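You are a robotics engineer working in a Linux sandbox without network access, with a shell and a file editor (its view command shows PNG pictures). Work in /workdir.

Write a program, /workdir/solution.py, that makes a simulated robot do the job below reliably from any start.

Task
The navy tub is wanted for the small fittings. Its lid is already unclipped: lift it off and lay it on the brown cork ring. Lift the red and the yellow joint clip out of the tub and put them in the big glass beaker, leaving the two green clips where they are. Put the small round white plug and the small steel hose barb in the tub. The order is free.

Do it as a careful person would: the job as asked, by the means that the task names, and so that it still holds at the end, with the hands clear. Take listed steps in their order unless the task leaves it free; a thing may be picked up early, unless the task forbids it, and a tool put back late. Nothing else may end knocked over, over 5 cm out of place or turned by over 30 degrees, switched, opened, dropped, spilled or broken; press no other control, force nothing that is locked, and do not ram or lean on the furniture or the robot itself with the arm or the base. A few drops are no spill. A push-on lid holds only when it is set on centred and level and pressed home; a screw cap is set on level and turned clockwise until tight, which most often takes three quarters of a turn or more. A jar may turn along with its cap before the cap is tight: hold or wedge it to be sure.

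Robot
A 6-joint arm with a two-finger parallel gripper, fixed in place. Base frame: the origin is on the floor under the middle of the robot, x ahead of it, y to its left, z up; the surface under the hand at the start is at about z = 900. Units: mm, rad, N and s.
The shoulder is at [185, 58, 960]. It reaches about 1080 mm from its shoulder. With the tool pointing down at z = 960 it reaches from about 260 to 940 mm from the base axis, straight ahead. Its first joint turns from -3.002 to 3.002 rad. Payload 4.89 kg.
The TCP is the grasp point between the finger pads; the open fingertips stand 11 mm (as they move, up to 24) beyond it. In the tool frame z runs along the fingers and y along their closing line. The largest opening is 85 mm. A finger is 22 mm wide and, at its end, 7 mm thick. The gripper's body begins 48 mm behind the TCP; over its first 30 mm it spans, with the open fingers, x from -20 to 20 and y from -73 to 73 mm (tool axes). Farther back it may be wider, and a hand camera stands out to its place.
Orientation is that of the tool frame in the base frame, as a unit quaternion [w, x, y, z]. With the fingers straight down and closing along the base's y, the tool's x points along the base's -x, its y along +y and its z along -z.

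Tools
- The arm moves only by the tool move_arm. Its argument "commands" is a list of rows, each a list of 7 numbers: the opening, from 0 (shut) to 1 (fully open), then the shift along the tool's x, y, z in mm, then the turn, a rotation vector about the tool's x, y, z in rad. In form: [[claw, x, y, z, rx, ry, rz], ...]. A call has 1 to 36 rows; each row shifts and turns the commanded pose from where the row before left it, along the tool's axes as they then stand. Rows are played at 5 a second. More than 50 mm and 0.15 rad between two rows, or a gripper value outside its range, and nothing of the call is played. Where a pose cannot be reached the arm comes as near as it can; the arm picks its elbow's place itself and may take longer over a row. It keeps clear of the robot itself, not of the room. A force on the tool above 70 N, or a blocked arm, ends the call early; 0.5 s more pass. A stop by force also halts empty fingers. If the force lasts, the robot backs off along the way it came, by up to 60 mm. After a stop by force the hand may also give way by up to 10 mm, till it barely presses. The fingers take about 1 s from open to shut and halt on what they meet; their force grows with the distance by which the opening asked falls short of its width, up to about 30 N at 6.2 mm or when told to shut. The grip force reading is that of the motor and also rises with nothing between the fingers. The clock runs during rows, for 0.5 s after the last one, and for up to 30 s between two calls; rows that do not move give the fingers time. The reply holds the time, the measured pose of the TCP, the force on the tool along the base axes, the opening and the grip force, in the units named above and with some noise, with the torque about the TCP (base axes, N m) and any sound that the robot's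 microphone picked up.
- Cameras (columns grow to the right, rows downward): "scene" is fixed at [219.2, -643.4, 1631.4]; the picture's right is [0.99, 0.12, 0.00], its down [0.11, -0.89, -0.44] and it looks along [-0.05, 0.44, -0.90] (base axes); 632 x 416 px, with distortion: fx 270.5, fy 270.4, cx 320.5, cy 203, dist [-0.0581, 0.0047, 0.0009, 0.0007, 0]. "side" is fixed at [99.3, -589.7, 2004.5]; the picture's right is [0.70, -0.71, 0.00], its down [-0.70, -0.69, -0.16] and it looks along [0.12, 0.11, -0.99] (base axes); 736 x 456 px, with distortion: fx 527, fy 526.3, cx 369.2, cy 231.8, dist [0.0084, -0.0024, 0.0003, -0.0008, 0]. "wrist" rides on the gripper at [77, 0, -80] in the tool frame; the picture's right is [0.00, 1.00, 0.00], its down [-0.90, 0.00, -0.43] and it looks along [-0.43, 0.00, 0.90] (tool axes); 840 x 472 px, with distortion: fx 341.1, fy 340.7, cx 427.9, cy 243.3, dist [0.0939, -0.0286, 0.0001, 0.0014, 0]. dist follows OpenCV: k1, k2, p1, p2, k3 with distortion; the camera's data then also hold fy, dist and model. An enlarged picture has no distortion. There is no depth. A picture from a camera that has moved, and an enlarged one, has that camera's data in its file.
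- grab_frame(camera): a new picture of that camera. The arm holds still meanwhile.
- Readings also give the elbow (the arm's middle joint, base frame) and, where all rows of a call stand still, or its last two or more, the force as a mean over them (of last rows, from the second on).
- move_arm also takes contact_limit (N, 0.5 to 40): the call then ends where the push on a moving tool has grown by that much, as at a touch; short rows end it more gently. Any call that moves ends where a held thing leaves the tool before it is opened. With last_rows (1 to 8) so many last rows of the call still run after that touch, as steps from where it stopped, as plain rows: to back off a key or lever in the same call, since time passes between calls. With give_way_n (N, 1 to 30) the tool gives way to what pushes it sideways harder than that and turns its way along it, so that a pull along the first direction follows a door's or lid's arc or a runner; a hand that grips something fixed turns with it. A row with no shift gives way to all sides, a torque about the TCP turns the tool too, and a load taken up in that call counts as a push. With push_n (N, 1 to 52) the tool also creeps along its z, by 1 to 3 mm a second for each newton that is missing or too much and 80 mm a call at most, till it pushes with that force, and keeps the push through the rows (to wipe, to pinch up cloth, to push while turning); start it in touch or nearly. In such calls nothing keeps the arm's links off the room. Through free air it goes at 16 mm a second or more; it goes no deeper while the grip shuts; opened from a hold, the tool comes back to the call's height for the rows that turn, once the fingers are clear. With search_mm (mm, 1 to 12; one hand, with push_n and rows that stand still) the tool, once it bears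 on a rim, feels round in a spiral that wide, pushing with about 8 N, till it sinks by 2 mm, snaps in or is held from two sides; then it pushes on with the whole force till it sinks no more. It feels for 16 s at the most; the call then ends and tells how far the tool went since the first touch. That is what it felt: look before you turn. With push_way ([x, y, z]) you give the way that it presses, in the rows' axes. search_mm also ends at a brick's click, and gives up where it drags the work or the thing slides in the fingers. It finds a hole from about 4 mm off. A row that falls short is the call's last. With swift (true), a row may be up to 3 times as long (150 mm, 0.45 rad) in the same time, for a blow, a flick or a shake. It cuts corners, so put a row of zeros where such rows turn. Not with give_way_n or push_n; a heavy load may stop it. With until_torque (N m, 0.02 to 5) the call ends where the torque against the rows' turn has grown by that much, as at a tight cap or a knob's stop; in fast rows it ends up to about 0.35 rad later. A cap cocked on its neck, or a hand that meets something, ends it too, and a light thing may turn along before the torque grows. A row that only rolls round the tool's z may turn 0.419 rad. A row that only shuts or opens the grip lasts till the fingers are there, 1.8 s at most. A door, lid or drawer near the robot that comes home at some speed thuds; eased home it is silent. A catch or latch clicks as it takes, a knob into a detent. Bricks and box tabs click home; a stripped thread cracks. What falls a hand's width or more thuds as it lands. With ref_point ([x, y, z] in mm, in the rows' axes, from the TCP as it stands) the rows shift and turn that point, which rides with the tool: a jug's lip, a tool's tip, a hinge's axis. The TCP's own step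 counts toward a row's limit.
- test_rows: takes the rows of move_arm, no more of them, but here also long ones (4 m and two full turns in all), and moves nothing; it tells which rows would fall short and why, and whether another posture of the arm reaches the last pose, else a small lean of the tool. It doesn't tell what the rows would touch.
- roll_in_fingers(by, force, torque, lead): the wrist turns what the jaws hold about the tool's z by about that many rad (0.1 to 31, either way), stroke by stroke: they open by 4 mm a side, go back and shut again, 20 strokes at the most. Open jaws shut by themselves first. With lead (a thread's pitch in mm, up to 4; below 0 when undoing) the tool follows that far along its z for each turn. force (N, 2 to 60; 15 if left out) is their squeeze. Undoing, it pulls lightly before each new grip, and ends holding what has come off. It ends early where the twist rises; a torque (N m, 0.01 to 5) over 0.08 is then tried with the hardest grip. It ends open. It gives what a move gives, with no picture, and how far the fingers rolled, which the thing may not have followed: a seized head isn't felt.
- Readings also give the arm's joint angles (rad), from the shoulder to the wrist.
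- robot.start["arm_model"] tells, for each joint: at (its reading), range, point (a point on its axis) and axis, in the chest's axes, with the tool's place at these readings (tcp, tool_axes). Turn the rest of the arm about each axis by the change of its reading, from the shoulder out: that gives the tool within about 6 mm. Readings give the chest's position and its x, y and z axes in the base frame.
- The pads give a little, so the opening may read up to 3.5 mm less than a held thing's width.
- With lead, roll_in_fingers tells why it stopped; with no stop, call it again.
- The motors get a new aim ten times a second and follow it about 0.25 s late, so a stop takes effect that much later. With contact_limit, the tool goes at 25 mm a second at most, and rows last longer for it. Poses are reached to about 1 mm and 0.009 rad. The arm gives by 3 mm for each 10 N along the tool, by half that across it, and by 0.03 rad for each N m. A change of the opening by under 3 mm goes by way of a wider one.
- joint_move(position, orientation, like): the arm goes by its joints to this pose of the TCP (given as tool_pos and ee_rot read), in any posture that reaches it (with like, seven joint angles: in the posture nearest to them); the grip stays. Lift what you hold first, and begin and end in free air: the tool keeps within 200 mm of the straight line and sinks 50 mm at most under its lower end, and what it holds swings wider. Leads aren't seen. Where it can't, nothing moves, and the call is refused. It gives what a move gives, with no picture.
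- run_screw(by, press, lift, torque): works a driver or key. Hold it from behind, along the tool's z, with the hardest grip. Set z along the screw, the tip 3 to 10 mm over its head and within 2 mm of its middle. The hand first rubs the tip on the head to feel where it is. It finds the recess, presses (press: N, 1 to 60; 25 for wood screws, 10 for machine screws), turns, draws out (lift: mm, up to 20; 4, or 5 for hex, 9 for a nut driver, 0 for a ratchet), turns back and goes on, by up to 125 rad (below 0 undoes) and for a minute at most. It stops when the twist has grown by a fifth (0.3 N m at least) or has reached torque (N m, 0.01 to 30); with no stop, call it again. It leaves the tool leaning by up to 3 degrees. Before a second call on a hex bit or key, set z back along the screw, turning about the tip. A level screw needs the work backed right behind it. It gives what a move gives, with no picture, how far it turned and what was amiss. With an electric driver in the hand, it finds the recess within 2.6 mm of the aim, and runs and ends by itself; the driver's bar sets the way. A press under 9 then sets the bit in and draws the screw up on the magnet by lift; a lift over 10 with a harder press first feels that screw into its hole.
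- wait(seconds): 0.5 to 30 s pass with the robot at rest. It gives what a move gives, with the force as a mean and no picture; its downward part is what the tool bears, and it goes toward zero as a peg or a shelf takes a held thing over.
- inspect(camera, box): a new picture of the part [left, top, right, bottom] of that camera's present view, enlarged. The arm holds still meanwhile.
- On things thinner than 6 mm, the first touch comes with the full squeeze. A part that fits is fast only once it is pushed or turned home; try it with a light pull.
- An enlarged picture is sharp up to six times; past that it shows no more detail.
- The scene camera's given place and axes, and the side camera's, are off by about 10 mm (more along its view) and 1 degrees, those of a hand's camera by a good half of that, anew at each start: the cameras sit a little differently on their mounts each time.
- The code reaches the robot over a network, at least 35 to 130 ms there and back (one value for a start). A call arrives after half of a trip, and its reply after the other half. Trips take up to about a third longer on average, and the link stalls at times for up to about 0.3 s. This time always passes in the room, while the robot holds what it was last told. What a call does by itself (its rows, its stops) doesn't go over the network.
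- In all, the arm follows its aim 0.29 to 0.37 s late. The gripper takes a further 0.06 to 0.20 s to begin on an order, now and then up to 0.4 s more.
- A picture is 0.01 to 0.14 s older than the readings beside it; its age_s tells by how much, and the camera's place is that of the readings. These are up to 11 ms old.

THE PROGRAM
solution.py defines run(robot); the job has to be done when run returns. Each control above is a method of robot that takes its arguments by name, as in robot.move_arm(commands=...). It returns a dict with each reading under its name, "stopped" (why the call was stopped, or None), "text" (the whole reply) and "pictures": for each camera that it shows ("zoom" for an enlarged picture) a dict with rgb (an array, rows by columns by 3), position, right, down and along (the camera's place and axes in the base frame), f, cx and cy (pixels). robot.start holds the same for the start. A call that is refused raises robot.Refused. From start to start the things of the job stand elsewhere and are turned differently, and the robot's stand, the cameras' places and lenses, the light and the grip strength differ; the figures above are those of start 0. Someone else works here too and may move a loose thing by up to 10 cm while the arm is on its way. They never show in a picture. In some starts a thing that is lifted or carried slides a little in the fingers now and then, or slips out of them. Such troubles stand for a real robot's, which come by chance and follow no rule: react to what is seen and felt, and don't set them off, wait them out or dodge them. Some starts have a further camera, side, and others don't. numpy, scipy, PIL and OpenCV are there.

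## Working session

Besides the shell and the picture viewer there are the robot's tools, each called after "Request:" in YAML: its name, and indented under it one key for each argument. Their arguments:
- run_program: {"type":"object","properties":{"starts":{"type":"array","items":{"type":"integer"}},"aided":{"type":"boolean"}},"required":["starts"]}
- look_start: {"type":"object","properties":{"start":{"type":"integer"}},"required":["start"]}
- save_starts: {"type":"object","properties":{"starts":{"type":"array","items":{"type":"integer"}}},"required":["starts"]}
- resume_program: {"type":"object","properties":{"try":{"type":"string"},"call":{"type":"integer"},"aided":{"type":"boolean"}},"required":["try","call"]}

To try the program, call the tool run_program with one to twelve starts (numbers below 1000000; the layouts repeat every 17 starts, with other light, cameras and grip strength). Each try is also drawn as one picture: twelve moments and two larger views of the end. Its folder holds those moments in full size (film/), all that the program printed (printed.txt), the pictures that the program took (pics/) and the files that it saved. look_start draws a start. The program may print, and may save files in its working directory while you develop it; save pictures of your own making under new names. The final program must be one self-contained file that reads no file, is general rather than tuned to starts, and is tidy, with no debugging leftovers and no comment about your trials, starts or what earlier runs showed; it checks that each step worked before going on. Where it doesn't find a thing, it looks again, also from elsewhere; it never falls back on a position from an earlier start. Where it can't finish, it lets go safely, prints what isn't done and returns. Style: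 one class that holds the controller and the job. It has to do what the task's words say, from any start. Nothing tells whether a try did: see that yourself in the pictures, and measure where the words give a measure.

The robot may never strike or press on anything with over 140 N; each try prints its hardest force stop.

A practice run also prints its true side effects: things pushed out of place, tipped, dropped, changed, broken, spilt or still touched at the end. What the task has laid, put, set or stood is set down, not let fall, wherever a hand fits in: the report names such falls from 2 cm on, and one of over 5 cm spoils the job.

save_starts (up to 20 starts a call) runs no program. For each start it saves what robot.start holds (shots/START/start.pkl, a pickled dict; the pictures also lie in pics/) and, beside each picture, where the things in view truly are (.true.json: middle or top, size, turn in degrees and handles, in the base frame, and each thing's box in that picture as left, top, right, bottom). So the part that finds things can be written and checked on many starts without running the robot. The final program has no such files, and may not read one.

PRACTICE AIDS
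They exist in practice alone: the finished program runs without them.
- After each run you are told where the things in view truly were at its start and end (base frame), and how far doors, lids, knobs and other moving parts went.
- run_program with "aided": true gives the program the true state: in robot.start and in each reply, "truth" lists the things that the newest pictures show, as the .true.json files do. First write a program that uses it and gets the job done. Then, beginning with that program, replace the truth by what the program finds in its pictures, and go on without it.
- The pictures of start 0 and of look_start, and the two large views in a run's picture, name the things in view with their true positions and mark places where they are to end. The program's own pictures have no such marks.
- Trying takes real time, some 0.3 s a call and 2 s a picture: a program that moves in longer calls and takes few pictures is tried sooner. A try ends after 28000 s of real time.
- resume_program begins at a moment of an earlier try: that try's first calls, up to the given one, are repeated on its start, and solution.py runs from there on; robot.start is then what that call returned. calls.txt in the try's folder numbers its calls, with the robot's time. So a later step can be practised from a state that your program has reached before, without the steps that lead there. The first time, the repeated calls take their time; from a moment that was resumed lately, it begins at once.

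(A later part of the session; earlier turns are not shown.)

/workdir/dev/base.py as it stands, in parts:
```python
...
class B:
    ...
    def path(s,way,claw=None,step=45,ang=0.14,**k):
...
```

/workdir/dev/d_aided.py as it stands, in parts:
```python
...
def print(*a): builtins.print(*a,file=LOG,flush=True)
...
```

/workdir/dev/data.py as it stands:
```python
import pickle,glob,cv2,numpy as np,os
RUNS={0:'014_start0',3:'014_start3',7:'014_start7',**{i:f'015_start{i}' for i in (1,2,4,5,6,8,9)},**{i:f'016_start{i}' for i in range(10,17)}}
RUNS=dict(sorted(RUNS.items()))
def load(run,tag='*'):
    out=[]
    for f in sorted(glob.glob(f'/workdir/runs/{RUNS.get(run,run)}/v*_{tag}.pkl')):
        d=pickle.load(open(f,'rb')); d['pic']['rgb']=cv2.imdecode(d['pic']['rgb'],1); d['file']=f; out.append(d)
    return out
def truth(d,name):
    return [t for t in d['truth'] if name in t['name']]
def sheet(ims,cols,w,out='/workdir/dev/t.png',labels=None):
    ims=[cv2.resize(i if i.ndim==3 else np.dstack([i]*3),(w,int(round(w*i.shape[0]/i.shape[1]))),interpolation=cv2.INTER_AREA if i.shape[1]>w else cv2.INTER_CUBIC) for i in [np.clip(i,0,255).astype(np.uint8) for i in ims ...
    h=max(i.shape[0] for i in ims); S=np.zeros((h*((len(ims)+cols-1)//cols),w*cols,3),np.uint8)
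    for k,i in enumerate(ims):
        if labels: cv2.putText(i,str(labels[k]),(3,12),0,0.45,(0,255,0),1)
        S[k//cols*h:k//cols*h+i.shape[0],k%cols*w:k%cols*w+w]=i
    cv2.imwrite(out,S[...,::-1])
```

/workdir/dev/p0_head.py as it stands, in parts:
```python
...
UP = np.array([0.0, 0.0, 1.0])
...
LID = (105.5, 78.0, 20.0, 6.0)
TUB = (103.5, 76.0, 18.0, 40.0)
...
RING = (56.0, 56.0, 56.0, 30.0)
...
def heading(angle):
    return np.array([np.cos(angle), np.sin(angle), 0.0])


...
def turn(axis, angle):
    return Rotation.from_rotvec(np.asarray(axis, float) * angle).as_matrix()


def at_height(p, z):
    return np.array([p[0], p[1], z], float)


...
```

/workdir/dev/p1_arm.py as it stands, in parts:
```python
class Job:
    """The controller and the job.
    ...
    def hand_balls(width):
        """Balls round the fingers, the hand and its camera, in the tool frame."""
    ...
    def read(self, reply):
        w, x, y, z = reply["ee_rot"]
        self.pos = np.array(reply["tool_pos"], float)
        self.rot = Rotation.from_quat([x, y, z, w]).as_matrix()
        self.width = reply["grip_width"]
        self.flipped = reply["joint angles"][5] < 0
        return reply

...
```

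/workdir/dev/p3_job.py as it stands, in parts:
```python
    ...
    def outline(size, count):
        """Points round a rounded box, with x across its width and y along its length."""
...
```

View /workdir/dev/t.png

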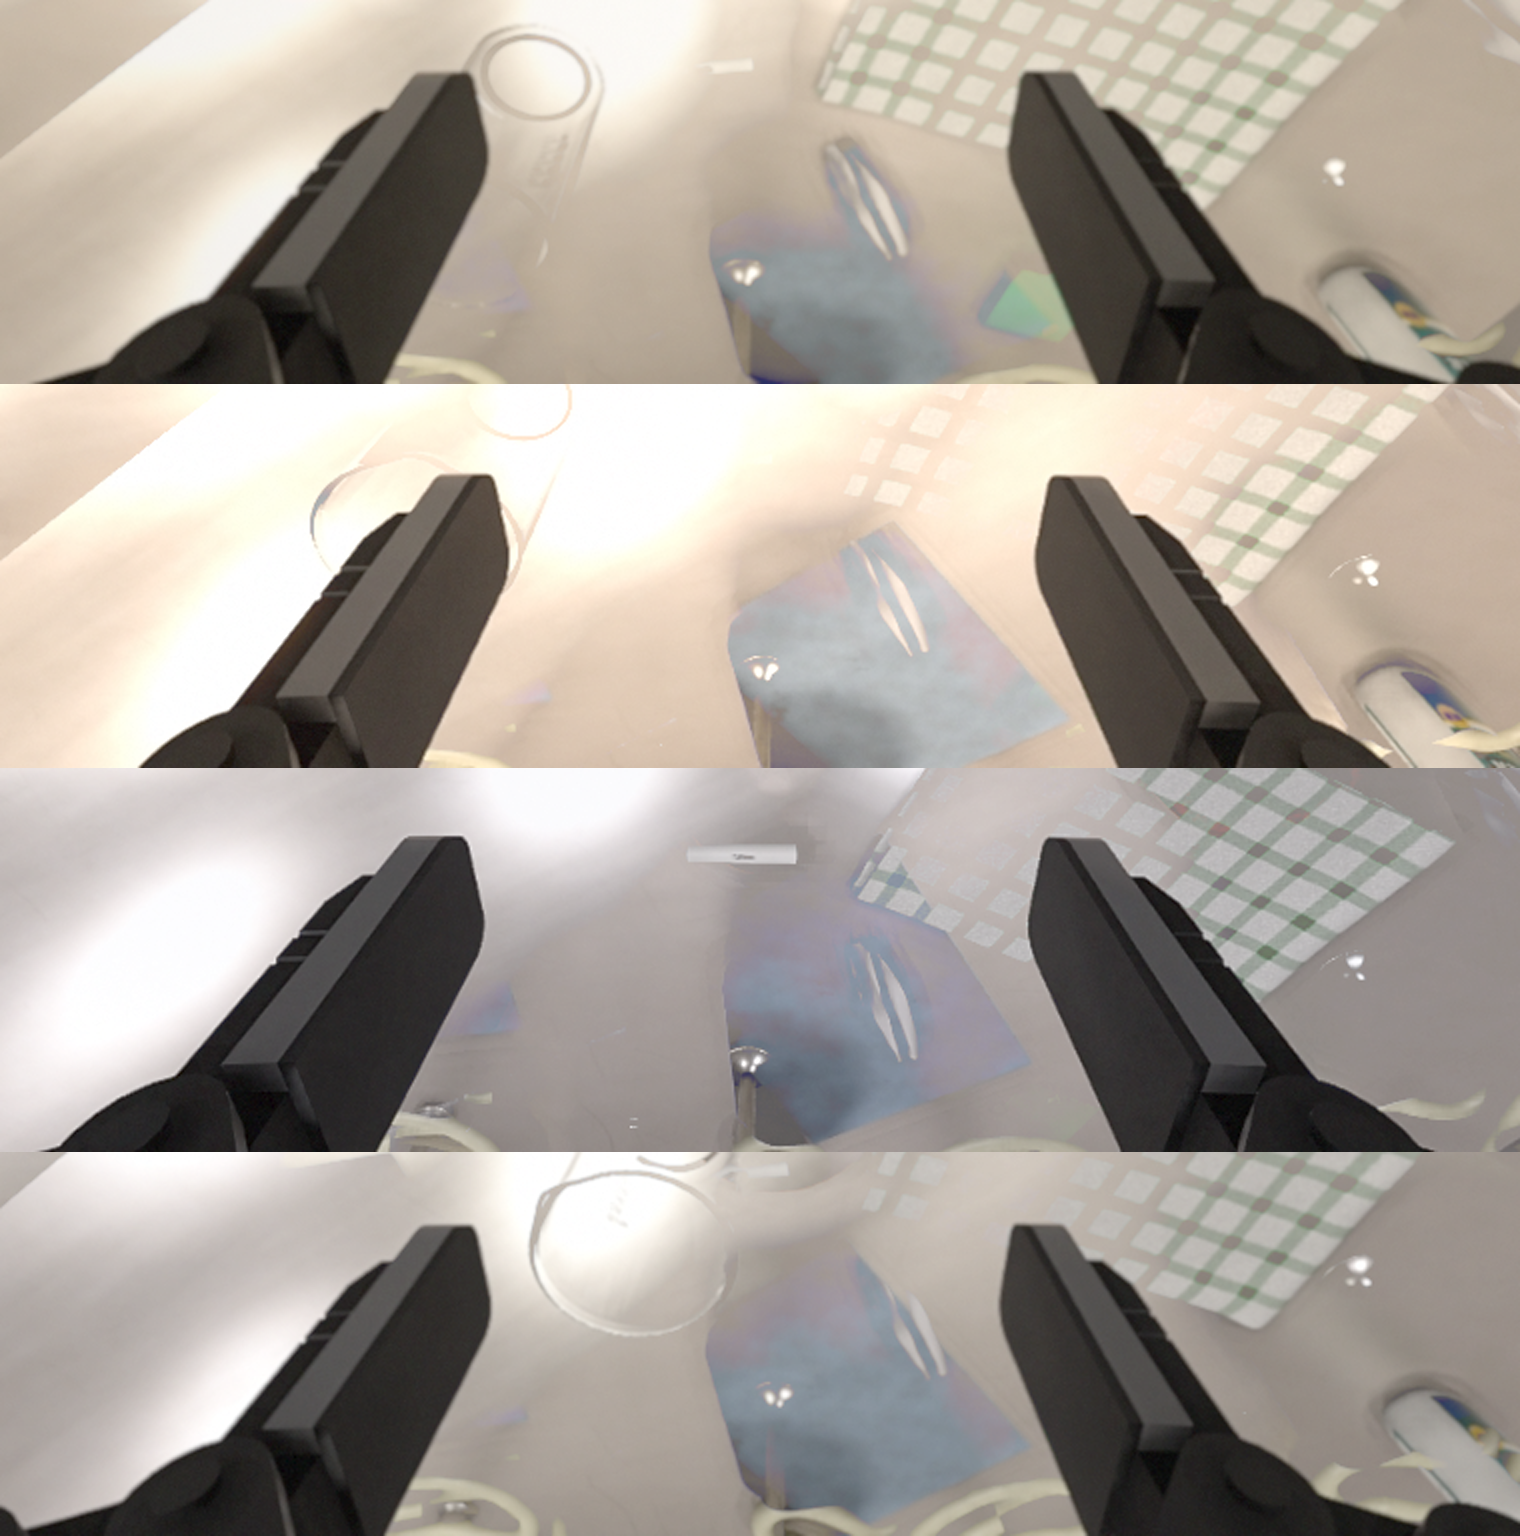

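```bash
cd /workdir && python3 - <<'E'
import sys; sys.path.insert(0,'/workdir/dev')
from data import *
np.set_printoptions(suppress=True,precision=2,linewidth=200)
for i in (6,10):
    for d in load(i)[:14]:
        p=d['pic']; print(i,d['tag'],(p['position']-d['pos'])@d['rot'], np.array(p['along'])@d['rot']*100,np.array(p['right'])@d['rot']*100,p['rgb'].shape,p['f'],p.get('fy'),p['cx'],p['cy'])
d=load(10,'zoom_plug')[0];print({k:v for k,v in d['pic'].items() if k!='rgb'},d['pic']['rgb'].shape)
E
```

```text
6 survey [ 76.39  -0.34 -80.3 ] [-43.16  -0.01  90.2 ] [ 0.11 99.99  0.07] (472, 840, 3) 341.1 340.7 427.9 243.3
6 survey [ 76.06   0.36 -80.32] [-43.25   0.03  90.16] [ -0.03 100.    -0.05] (472, 840, 3) 341.1 340.7 427.9 243.3
6 survey [ 76.66   0.62 -80.48] [-43.05   0.05  90.26] [ -0.06 100.    -0.09] (472, 840, 3) 341.1 340.7 427.9 243.3
6 lid [ 77.18   0.52 -79.76] [-42.99   0.13  90.29] [ 0.16 99.99 -0.08] (472, 840, 3) 341.1 340.7 427.9 243.3
6 ring [ 77.33   0.72 -79.51] [-43.04   0.16  90.27] [ -0.05 100.    -0.2 ] (472, 840, 3) 341.1 340.7 427.9 243.3
6 laid [ 76.14   0.46 -80.14] [-43.15  -0.16  90.21] [ -0.11 100.     0.12] (472, 840, 3) 341.1 340.7 427.9 243.3
6 tub [ 76.2    0.19 -80.  ] [-43.11  -0.07  90.23] [-0.06 99.99  0.04] (472, 840, 3) 341.1 340.7 427.9 243.3
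6 clip [ 76.42   0.42 -80.37] [-43.17   0.21  90.2 ] [  0.14 100.01  -0.17] (472, 840, 3) 341.1 340.7 427.9 243.3
6 beaker [ 76.31   0.85 -80.33] [-43.13  -0.3   90.21] [ -0.03 100.     0.32] (472, 840, 3) 341.1 340.7 427.9 243.3
6 beaker [ 75.98   0.24 -80.38] [-43.15  -0.03  90.21] [ -0.02 100.     0.01] (472, 840, 3) 341.1 340.7 427.9 243.3
6 tub [ 76.16   0.07 -80.46] [-43.03  -0.    90.26] [  0.03 100.     0.02] (472, 840, 3) 341.1 340.7 427.9 243.3
6 clip [ 76.45  -0.5  -79.98] [-43.04  -0.    90.27] [  0.03 100.     0.02] (472, 840, 3) 341.1 340.7 427.9 243.3
6 beaker [ 76.56   0.48 -80.4 ] [-43.06   0.02  90.25] [  0.04 100.01  -0.01] (472, 840, 3) 341.1 340.7 427.9 243.3
6 beaker [ 76.06   0.37 -80.2 ] [-43.11   0.06  90.23] [  0.04 100.    -0.05] (472, 840, 3) 341.1 340.7 427.9 243.3
10 survey [ 76.39   0.1  -80.32] [-43.15  -0.06  90.22] [ -0.11 100.     0.02] (472, 840, 3) 341.1 340.7 427.9 243.3
10 survey [ 76.18  -0.24 -80.16] [-42.96   0.2   90.3 ] [  0.01 100.    -0.22] (472, 840, 3) 341.1 340.7 427.9 243.3
10 survey [ 76.62  -0.37 -79.78] [-43.15  -0.08  90.22] [-0.14 99.99  0.02] (472, 840, 3) 341.1 340.7 427.9 243.3
10 lid [ 76.63   0.54 -79.63] [-43.18  -0.11  90.2 ] [ -0.05 100.     0.1 ] (472, 840, 3) 341.1 340.7 427.9 243.3
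10 ring [ 76.89   0.35 -79.29] [-43.15  -0.05  90.21] [  0.03 100.     0.07] (472, 840, 3) 341.1 340.7 427.9 243.3
10 ring [ 76.8    0.26 -79.25] [-43.16  -0.08  90.21] [ -0.03 100.     0.06] (472, 840, 3) 341.1 340.7 427.9 243.3
10 laid [ 76.27  -0.69 -80.15] [-43.09   0.13  90.24] [  0.   100.    -0.15] (472, 840, 3) 341.1 340.7 427.9 243.3
10 tub [ 76.39  -0.57 -80.22] [-42.94   0.01  90.31] [-0.08 99.99 -0.05] (472, 840, 3) 341.1 340.7 427.9 243.3
10 clip [ 76.54  -0.1  -79.93] [-43.09  -0.08  90.25] [ -0.18 100.     0.01] (472, 840, 3) 341.1 340.7 427.9 243.3
10 beaker [ 76.12   0.08 -80.19] [-42.95   0.01  90.3 ] [ -0.1  100.    -0.06] (472, 840, 3) 341.1 340.7 427.9 243.3
10 beaker [ 76.25   0.11 -80.29] [-42.94   0.03  90.31] [ -0.07 100.    -0.06] (472, 840, 3) 341.1 340.7 427.9 243.3
10 beaker [ 76.38   0.2  -80.25] [-43.03  -0.1   90.27] [ -0.06 100.     0.09] (472, 840, 3) 341.1 340.7 427.9 243.3
10 tub [ 76.2   -0.01 -80.2 ] [-43.1   -0.09  90.24] [ -0.12 100.     0.05] (472, 840, 3) 341.1 340.7 427.9 243.3
10 clip [ 76.77  -0.63 -79.92] [-43.11  -0.09  90.23] [ -0.13 100.     0.04] (472, 840, 3) 341.1 340.7 427.9 243.3
{'position': array([ 282.7,  -13.5, 1072.4]), 'right': array([0.07, 1.  , 0.  ]), 'down': array([ 0.9 , -0.06,  0.43]), 'along': array([ 0.43, -0.03, -0.9 ]), 'f': 1015.2, 'cx': 420.0, 'cy': 238.1, 'age_s': 0.114} (475, 840, 3)
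```

```bash
cd /workdir && cat > dev/geo.py <<'E'
import numpy as np,cv2
from scipy import ndimage,optimize
from scipy.spatial.transform import Rotation
np.set_printoptions(suppress=True,precision=2,linewidth=200)
def proj(p,P,m=np.zeros(6)):
    R=np.column_stack([p['right'],p['down'],p['along']]); pos=np.array(p['position'])+R@m[:3]; R=R@Rotation.from_rotvec(m[3:]).as_matrix()
    d=(np.asarray(P,float)-pos)@R; x,y=d[...,0]/d[...,2],d[...,1]/d[...,2]
    k1,k2,p1,p2,k3=p.get('dist',np.zeros(5)); r=x*x+y*y; g=1+k1*r+k2*r*r
    return np.stack([p['cx']+p['f']*(x*g+2*p1*x*y+p2*(r+2*x*x)),p['cy']+p.get('fy',p['f'])*(y*g+p1*(r+2*y*y)+2*p2*x*y)],-1)
def samp(im,uv):
    return ndimage.map_coordinates(im,[uv[...,1],uv[...,0]],order=1,cval=np.nan)
E
python3 - <<'E'
import sys; sys.path.insert(0,'/workdir/dev')
from data import *; from geo import *
for i in RUNS:
    d=load(i,'survey')[1]; p=d['pic']; im=p['rgb'].astype(float)
    def col(P): 
        uv=proj(p,P); return np.round([np.nanmedian(samp(im[...,c],uv)) for c in range(3)]).astype(int)
    a=np.linspace(0,6.28,20); C=np.column_stack([np.cos(a),np.sin(a),0*a])
    lid=np.array(truth(d,'tub lid')[0]['centre']); ring=np.array(truth(d,'cork')[0]['centre']); plug=np.array(truth(d,'plug')[0]['centre'])
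    g=im.reshape(-1,3); g=g[(g.max(1)<235)&(g.min(1)>90)]
    t=load(i,'tub')[0]; q=t['pic']; im2=q['rgb'].astype(float); cl=[]
    for c in truth(t,'joint clip'):
        uv=proj(q,np.array(c['centre'])+C*14+[0,0,9]); px=np.array([samp(im2[...,k],uv) for k in range(3)]).T; px=px[np.argsort(-np.nan_to_num(px[:,:2].max(1)))[:5]]; cl.append(np.round(px.mean(0)).astype(int))
    print(i,'bench',np.median(g,0).astype(int),'lid',col(lid+C*40),'ring',col(ring+C*45+[0,0,15]),'plug',col(plug+C*3),'clips',*cl[:3])
E
```

```text
0 bench [178 160 137] lid [11 13 47] ring [106  67  37] plug [105  94  84] clips [185  39  32] [169 119  17] [24 74 26]
1 bench [165 152 139] lid [ 6  7 37] ring [82 46 22] plug [151 144 142] clips [150  29  24] [136  96  10] [35 90 37]
2 bench [181 164 153] lid [ 5  6 36] ring [82 46 21] plug [-9223372036854775808 -9223372036854775808 -9223372036854775808] clips [141  26  23] [153 108  16] [ 52 106  53]
3 bench [164 149 129] lid [ 8 10 40] ring [107  65  27] plug [161 149 139] clips [219  49  37] [175 125  18] [ 39 105  40]
4 bench [164 151 137] lid [ 6  7 35] ring [84 49 22] plug [143 136 131] clips [152  30  24] [117  82  11] [18 52 25]
5 bench [157 142 132] lid [ 6  7 37] ring [76 42 19] plug [-9223372036854775808 -9223372036854775808 -9223372036854775808] clips [175  34  27] [149 104  11] [27 79 30]
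6 bench [159 151 141] lid [ 9 12 48] ring [105  65  33] plug [145 140 141] clips [170  39  43] [143 105  19] [34 97 40]
7 bench [191 165 141] lid [21 21 65] ring [169 103  50] plug [255 233 217] clips [239  53  40] [229 154  18] [ 51 125  46]
8 bench [155 142 137] lid [ 6  8 41] ring [95 56 29] plug [111 104 109] clips [127  24  27] [133  94  13] [49 97 55]
9 bench [163 152 142] lid [12 15 55] ring [120  76  39] plug [174 167 168] clips [205  47  43] [155 113  16] [31 95 36]
10 bench [153 144 142] lid [ 7  9 45] ring [95 58 30] plug [-9223372036854775808 -9223372036854775808 -9223372036854775808] clips [184  38  34] [145 107  19] [17 60 22]
11 bench [164 151 131] lid [ 9 10 42] ring [113  68  30] plug [152 141 132] clips [132  25  24] [123  88  17] [24 65 24]
12 bench [163 148 131] lid [ 7  8 37] ring [92 54 23] plug [145 136 130] clips [178  35  27] [168 119  10] [32 92 33]
13 bench [161 151 142] lid [ 8 10 45] ring [90 53 26] plug [159 153 155] clips [155  33  31] [142 102  15] [33 89 39]
14 bench [160 151 138] lid [ 8 10 42] ring [99 61 30] plug [164 160 158] clips [130  22  18] [124  90   7] [19 64 23]
15 bench [150 143 133] lid [ 7  9 40] ring [90 55 26] plug [145 141 141] clips [185  40  35] [168 124  14] [32 96 38]
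16 bench [167 146 131] lid [ 7  8 37] ring [86 48 22] plug [144 129 125] clips [133  25  24] [103  67   9] [25 60 25]<stdin>:6: RuntimeWarning: All-NaN slice encountered
<stdin>:6: RuntimeWarning: invalid value encountered in cast
```

```bash
cd /workdir && python3 - <<'E'
import sys; sys.path.insert(0,'/workdir/dev')
from data import *; from geo import *
ims=[]
for i in (1,6,7,10,15,8):
    im=load(i,'lid')[0]['pic']['rgb'].astype(float)[:,100:560]
    ims+= [(im/255)**0.55*255,(im[...,2]-im[...,0])*4+60]
sheet(ims,4,440)
E
```

```text
(no output)
```

View /workdir/dev/t.png

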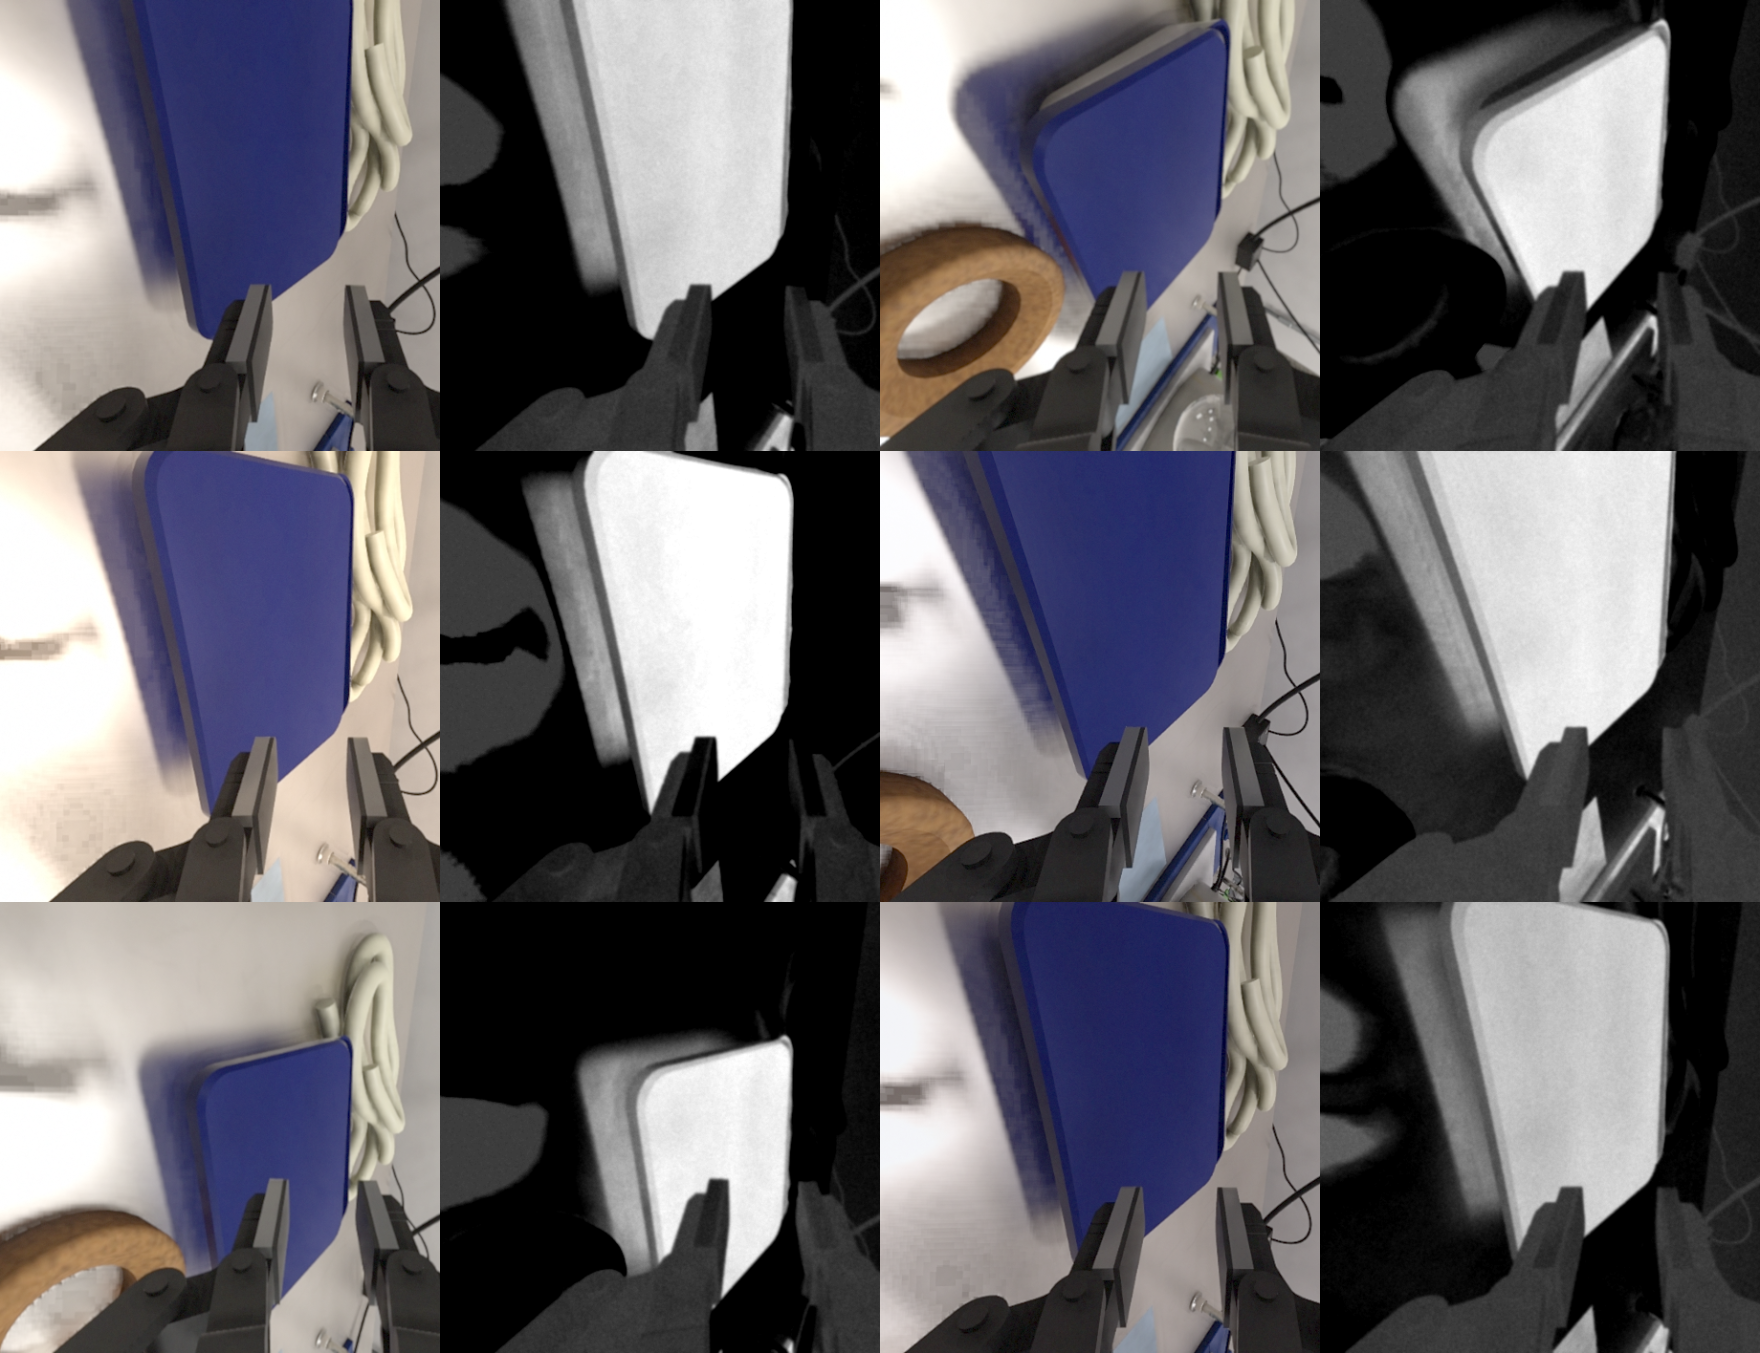

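```bash
cd /workdir && python3 - <<'E'
import sys; sys.path.insert(0,'/workdir/dev')
from data import *; from geo import *
ims=[]
for i in RUNS:
    V=load(i,'survey')
    for nm in ('plug','barb'):
        for d in V:
            u,v=proj(d['pic'],truth(V[0],nm)[0]['centre'] if truth(V[0],nm) else [t for x in V for t in truth(x,nm)][0]['centre'])
            ims.append(cv2.getRectSubPix(d['pic']['rgb'],(64,64),(float(u),float(v))) if -10<u<850 and -10<v<482 else np.zeros((64,64,3)))
sheet(ims,12,136)
ims=[]
for i in range(10,17):
    for nm in ('plug','barb'):
        ims.append(load(i,'zoom_'+nm)[-1]['pic']['rgb'][60:420,240:600])
for i in (0,2,4,5,6,7,8,9):
    for nm in ('plug','barb'):
        z=load(i,'hover_'+nm)
        if z: ims.append(z[-1]['pic']['rgb'][183:303,368:488])
sheet(ims,8,200,'/workdir/dev/t2.png')
E
```

```text
(no output)
```

View /workdir/dev/t.png

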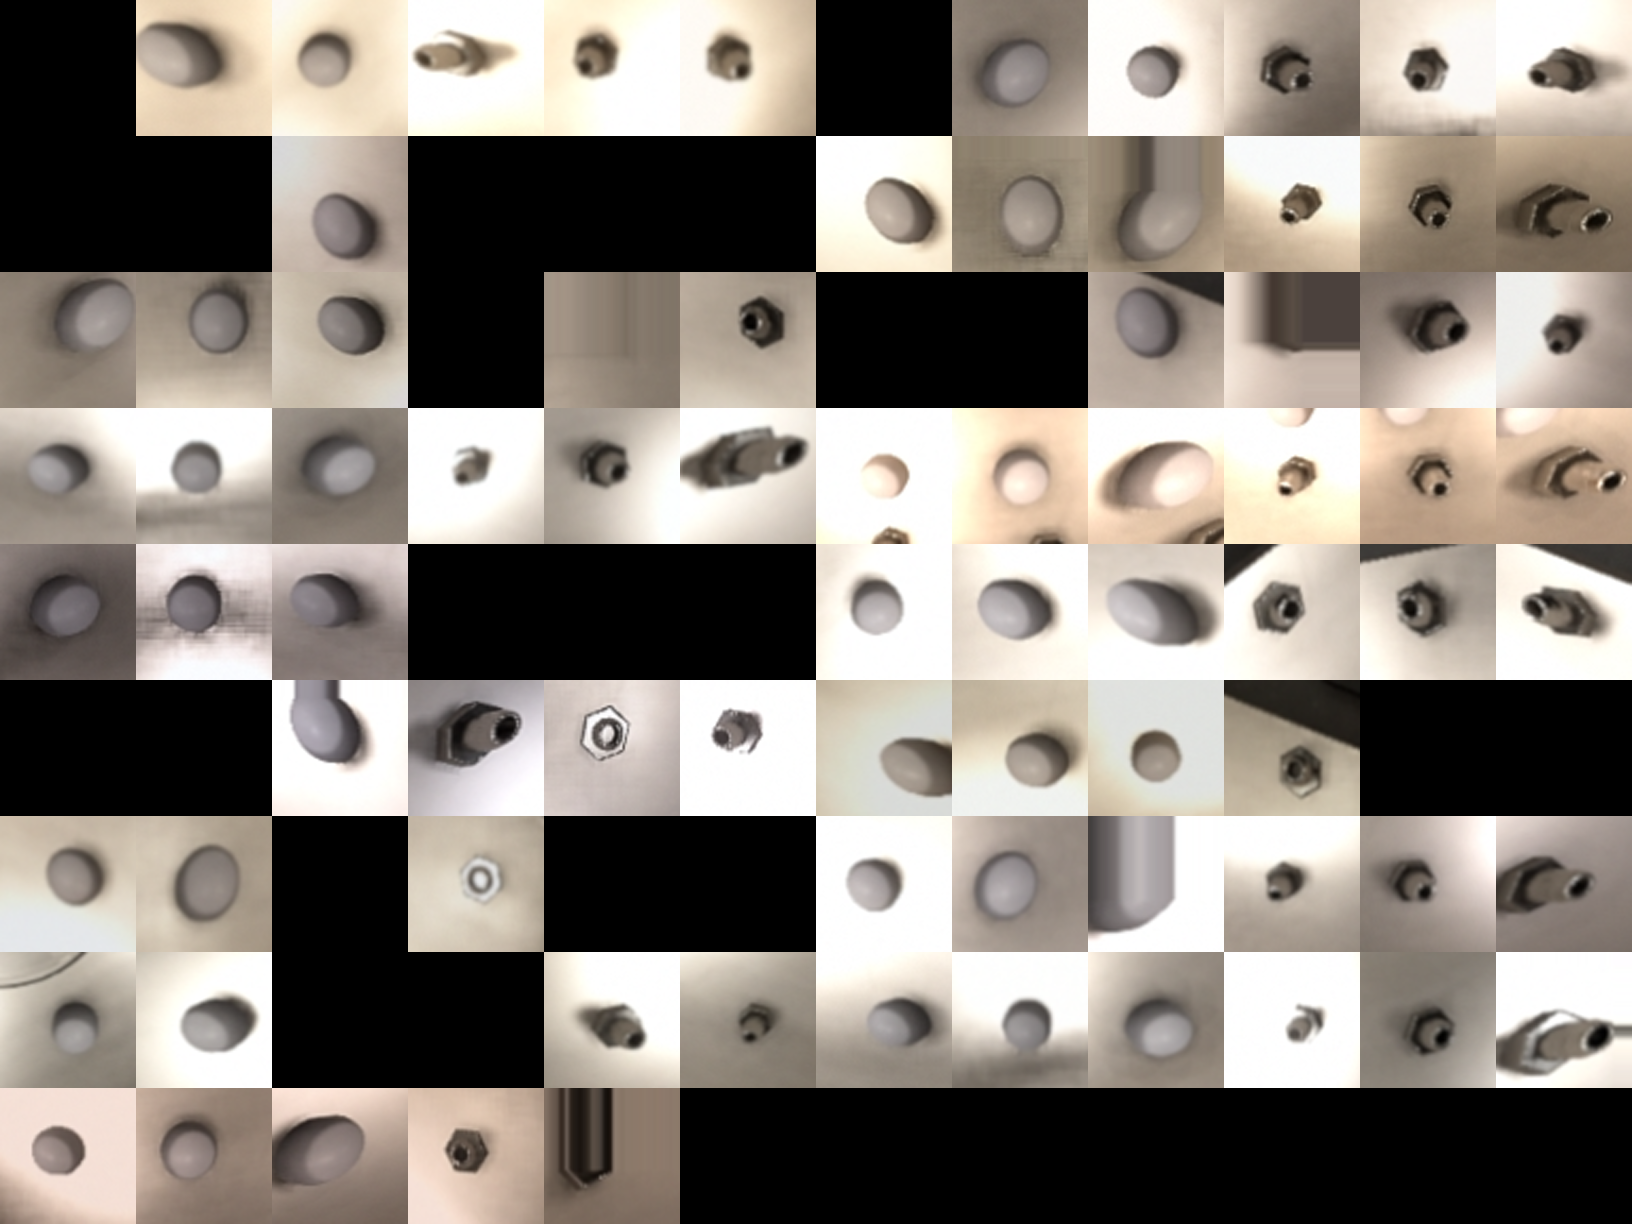

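View /workdir/dev/t2.png

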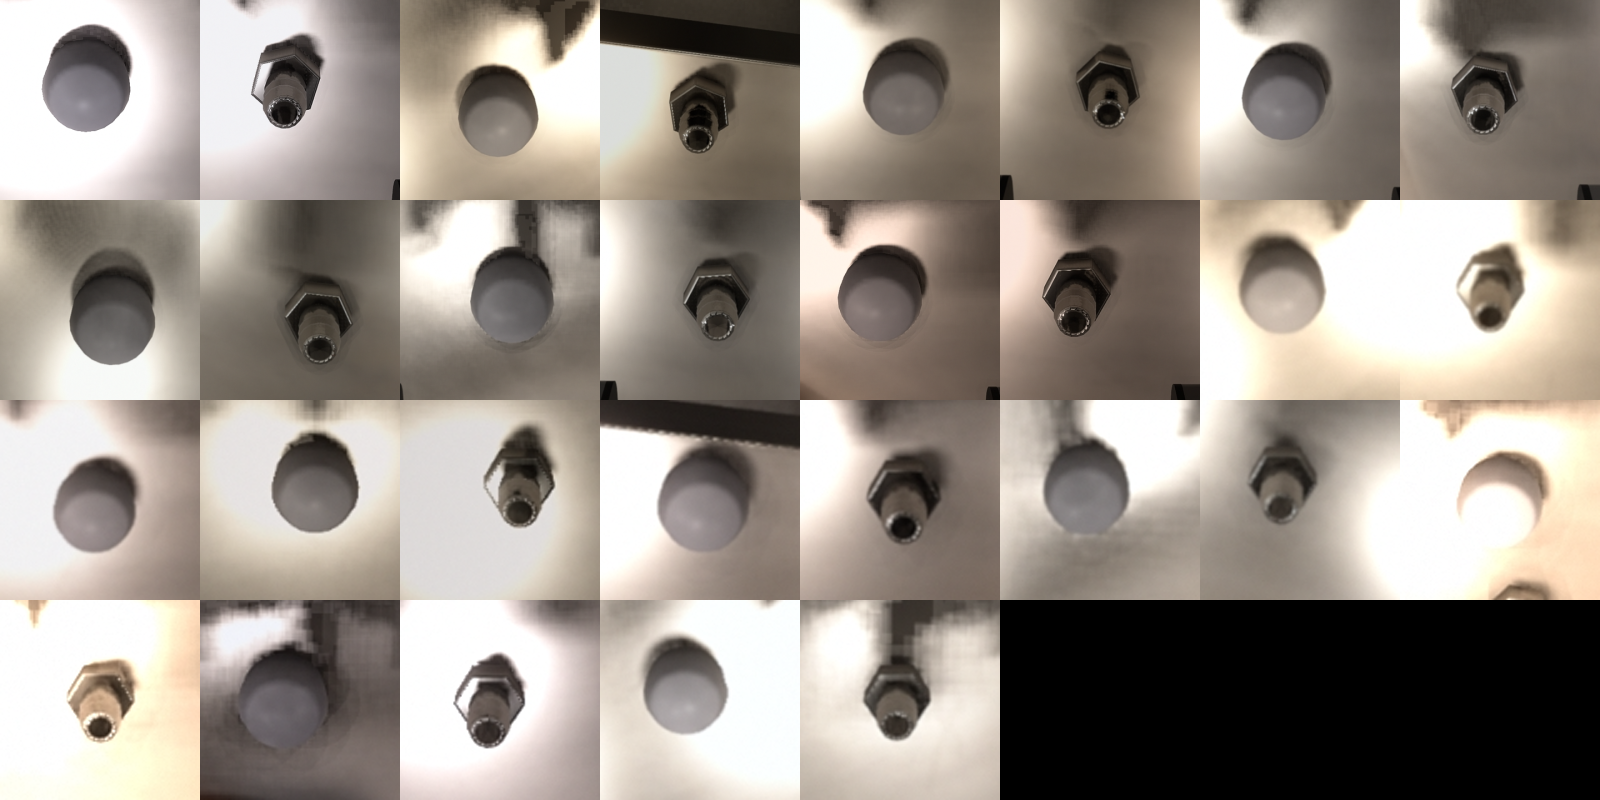

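```bash
cd /workdir && cat >> dev/p0_head.py.add <<'E'
E
rm dev/p0_head.py.add; python3 - <<'E'
s=open('/workdir/dev/p0_head.py').read()
s=s.rstrip('\n')+'''


def project(view, points):
    """The pixels of points in a view; NaN behind the camera."""
    d = (points - view["pos"]) @ view["rot"]
    xy = d[..., :2] / np.where(d[..., 2:] > 5, d[..., 2:], np.nan)
    r = np.minimum((xy ** 2).sum(-1, keepdims=True), 3.0)
    k1, k2, p1, p2, k3 = view["dist"]
    skew = np.array([p2, p1])
    bent = xy * (1 + k1 * r + k2 * r ** 2 + k3 * r ** 3 + 2 * (xy @ skew)[..., None]) + r * skew
    return view["centre"] + view["focal"] * bent


def read_off(image, pixels):
    """The image's values at these pixels; NaN outside it."""
    pixels = np.nan_to_num(pixels, nan=-9.0)
    return ndimage.map_coordinates(image, [pixels[..., 1], pixels[..., 0]], order=1, cval=np.nan)


'''
open('/workdir/dev/p0_head.py','w').write(s)
E
cat > dev/cal0.py <<'E'
import sys; sys.path.insert(0,'/workdir/dev')
from data import *
exec(open('/workdir/dev/p0_head.py').read()+open('/workdir/dev/p1_arm.py').read()+open('/workdir/dev/p3_job.py').read())
np.set_printoptions(suppress=True,precision=2,linewidth=200)
def mk(d,m=np.zeros(6)):
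    p=d['pic']; R=np.column_stack([p['right'],p['down'],p['along']])
    return dict(pos=np.array(p['position'])+R@m[:3],rot=R@turn(m[3:],1),dist=p.get('dist',np.zeros(5)),centre=np.array([p['cx'],p['cy']]),focal=np.array([p['f'],p.get('fy',p['f'])]),rgb=p['rgb'].astype(np.float32))
def blind(d,v):
    b=Job.hand_balls(d['width'])[:36]; P=b[:,:3]@d['rot'].T+d['pos']; uv=project(v,P); z=(P-v['pos'])@v['rot'][:,2]
    m=np.zeros(v['rgb'].shape[:2],np.uint8)
    for (u,w),zz,r in zip(uv,z,b[:,3]):
        if np.isfinite(u): cv2.circle(m,(int(u),int(w)),int((r+9)*v['focal'][0]/zz),1,-1)
    return np.where(m>0,np.nan,0).astype(np.float32)
def sil(thing,v,n=120):
    o=Job.outline(thing['size'],n)@turn(UP,thing['yaw']).T; t=np.roll(o,-1,0)-np.roll(o,1,0); N=np.cross(t,UP); N/=np.linalg.norm(N,axis=1)[:,None]
    P=o+thing['pos']; face=((v['pos']-P)*N).sum(1)>0
    return P+UP*thing['size'][3]*(~face)[:,None],N,face
def th(t,size):
    pos=at_height(t['centre'],t['foot_top_z'][0]); yaw=np.radians(t['yaw']+90)
    if heading(yaw)@pos<0: yaw+=np.pi
    return dict(pos=pos,yaw=yaw,size=size)
def search(im,uv,nn,reach):
    s=np.arange(-reach-1,reach+1.01,.5); prof=read_off(im,uv[:,None]+nn[:,None]*s[:,None]); g=prof[:,4:]-prof[:,:-4]; ok=np.isfinite(g).all(1); g=np.nan_to_num(g)
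    k=g.argmax(1); return s[2:-2][k],g.max(1),ok
def truemount(i,show=False):
    items=[]
    for d in load(i):
        if d['tag'] not in ('survey','lid','laid','tub','final','clip'): continue
        v=mk(d); b=blind(d,v); rgb=cv2.GaussianBlur(v['rgb'],(0,0),.7)
        nav=rgb[...,0]-rgb[...,2]+b
        if d['tag'] in('survey','lid','laid','final') and truth(d,'tub lid'): items.append((d,nav,th(truth(d,'tub lid')[0],LID),d['tag'] in('survey','lid')))
        if d['tag'] in('survey',) and truth(d,'cork'): items.append((d,rgb[...,2]+b,th(truth(d,'cork')[0],RING),False))
        if d['tag'] in('tub','clip'): items.append((d,nav,th(truth(d,'clip tub')[0],TUB),False))
    m=np.zeros(6)
    for reach in (20,10,5,3):
        T=[]
        for d,im,t,front in items:
            v=mk(d,m); P,N,face=sil(t,v); uv=project(v,P); tg=project(v,P+np.cross(UP,N))-uv; nn=np.column_stack([tg[:,1],-tg[:,0]]); nn/=np.linalg.norm(nn,axis=1)[:,None]; nn*=np.sign(((project(v,P+N)-uv)*nn).sum(1))[:,None]
            off,g,ok=search(im,uv,nn,reach); ok&=g>10
            if front: ok&=(P-t['pos'])@heading(t['yaw'])<50
            if t['size'] is TUB: ok&=~face
            T.append((d,P[ok],uv[ok]+nn[ok]*off[ok,None],nn[ok],np.linalg.norm(P[ok]-v['pos'],axis=1)/341))
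        res=lambda m:[((project(mk0(d,m),P)-uv)*nn).sum(1)*np.minimum(w,.8) for d,P,uv,nn,w in T]
        m=optimize.least_squares(lambda m:np.concatenate(res(m)),m,loss='cauchy',f_scale=reach*.15,x_scale=[1,1,1,.003,.003,.003]).x
    r=res(m)
    return m,[(it[0]['tag'],it[2]['size'][0],len(x),round(float(np.median(x)),2)) for it,x in zip(items,r) if len(x)],np.median(np.abs(np.concatenate(r)))
def mk0(d,m):
    p=d['pic']; R=np.column_stack([p['right'],p['down'],p['along']])
    return dict(pos=np.array(p['position'])+R@m[:3],rot=R@turn(m[3:],1),dist=p.get('dist',np.zeros(5)),centre=np.array([p['cx'],p['cy']]),focal=np.array([p['f'],p.get('fy',p['f'])]))
if __name__=='__main__':
    M={}
    for i in RUNS:
        m,info,e=truemount(i); M[i]=m; print(i,m[:3],np.degrees(m[3:]),round(e,2), [round(np.mean([x[3] for x in info if x[1]==s]),2) for s in (105.5,56,103.5)])
    pickle.dump(M,open('/workdir/dev/mounts.pkl','wb'))
E
time python3 dev/cal0.py 2>&1 | sed 's/np.float64//g'
```

```text
0 [ 3.41 -1.13  3.19] [-0.45  0.75  0.  ] 0.54 [(-0.1), (1.52), (0.06)]
1 [ 3.79 -0.99  5.54] [ 0.37 -0.43 -0.43] 0.69 [(-0.66), (1.05), (-0.05)]
2 [ 1.99 -4.33 -3.74] [ 0.11 -0.29  0.39] 0.74 [(-0.79), (1.43), (-0.1)]
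3 [-2.46  0.93 -1.02] [ 0.45 -0.06 -0.5 ] 0.44 [(0.55), (0.53), (-0.04)]
4 [-3.68  1.13  8.35] [-0.66 -0.42 -0.23] 0.68 [(-0.64), (1.31), (-0.18)]
5 [ 0.86 -3.85 13.43] [-0.63 -0.14  0.13] 0.74 [(-0.41), (1.03), (-0.15)]
6 [5.96 1.19 4.07] [-0.21 -0.43 -0.03] 0.45 [(-0.23), (1.26), (-0.11)]
7 [ 3.71 -3.19  4.8 ] [-0.22 -0.78 -0.18] 0.66 [(-0.01), (1.2), (-0.24)]
8 [ 5.55 -5.44  6.78] [-1.2  -0.21 -0.38] 0.63 [(-0.73), (1.03), (-0.08)]
9 [2.52 0.2  0.43] [-0.24  0.07  0.29] 0.47 [(-0.27), (1.32), (-0.23)]
10 [ 3.49 -0.79  8.36] [-0.62  0.17 -0.42] 0.65 [(0.1), (1.15), (-0.15)]
11 [ 4.24 -8.98 -9.22] [-0.62 -0.82 -0.37] 0.46 [(-0.66), (0.97), (-0.08)]
12 [-1.82 -2.28 -4.9 ] [-1.02  0.24 -0.7 ] 0.56 [(-0.71), (1.03), (-0.12)]
13 [ 4.69 -2.27  0.33] [-0.36  0.12  0.08] 0.58 [(-0.71), (1.2), (-0.15)]
14 [-0.73 -9.4   2.14] [-0.71 -0.49 -0.33] 0.43 [(-0.47), (1.02), (-0.1)]
15 [-2.    0.67 -2.19] [ 0.62 -0.3  -0.56] 0.42 [(-0.07), (1.33), (-0.04)]
16 [ 6.4  -3.17 -0.51] [-0.81 -0.    0.02] 0.73 [(-0.57), (1.3), (-0.18)]
real	0m12.540s
user	0m11.416s
sys	0m0.860s
```

```bash
cd /workdir && cat > dev/cal1.py <<'E'
from cal0 import *
import matplotlib; matplotlib.use('Agg'); import matplotlib.pyplot as plt
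M=pickle.load(open('/workdir/dev/mounts.pkl','rb'))
fig,ax=plt.subplots(1,2,figsize=(16,8))
for i in RUNS:
    V=load(i,'survey'); g=cv2.GaussianBlur(np.max([d['pic']['rgb'] for d in V],0).astype(np.float32).mean(2),(0,0),.7)
    m=(g<.5*(cv2.dilate(g,np.ones((9,9)))+cv2.erode(g,np.ones((9,9)))))&(cv2.erode(g,np.ones((9,9)))<70)&(cv2.dilate(g,np.ones((9,9)))>100)|(cv2.dilate(g,np.ones((9,9)))<=100); m[:290]=0
    cs=sorted(cv2.findContours(m.astype(np.uint8),0,1)[0],key=len)[-2:]; uv=np.vstack(cs)[:,0].astype(float); uv=uv[uv[:,1]<468]
    Ps=[];Rs=[]
    for d in V:
        v=mk0(d,M[i]); Ps.append((v['pos']-d['pos'])@d['rot']); Rs.append(d['rot'].T@v['rot'])
    P=np.mean(Ps,0); R=np.mean(Rs,0); K=np.array([[341.1,0,427.9],[0,340.7,243.3],[0,0,1]])
    xy=cv2.undistortPoints(uv[:,None],K,v['dist'])[:,0]; r=np.column_stack([xy,np.ones(len(xy))])@R.T
    a=P+r*((11-P[0])/r[:,0])[:,None]; ax[0].plot(np.abs(a[:,1]),a[:,2],'.',ms=1.5)
    w=np.mean([d['width'] for d in V])
    b=P+r*((np.sign(r[:,1])*w/2-P[1])/r[:,1])[:,None]; ax[1].plot(b[:,0],b[:,2],'.',ms=1.5)
ax[0].set_xlim(25,70);ax[0].set_ylim(-35,16);ax[1].set_xlim(-20,25);ax[1].set_ylim(-35,16)
for a in ax: a.grid(); a.set_aspect(1)
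plt.tight_layout();plt.savefig('/workdir/dev/t.png',dpi=80)
E
cd dev && python3 cal1.py
```

```text
Traceback (most recent call last):
  File "/workdir/dev/cal1.py", line 2, in <module>
    import matplotlib; matplotlib.use('Agg'); import matplotlib.pyplot as plt
    ^^^^^^^^^^^^^^^^^
ModuleNotFoundError: No module named 'matplotlib'
```

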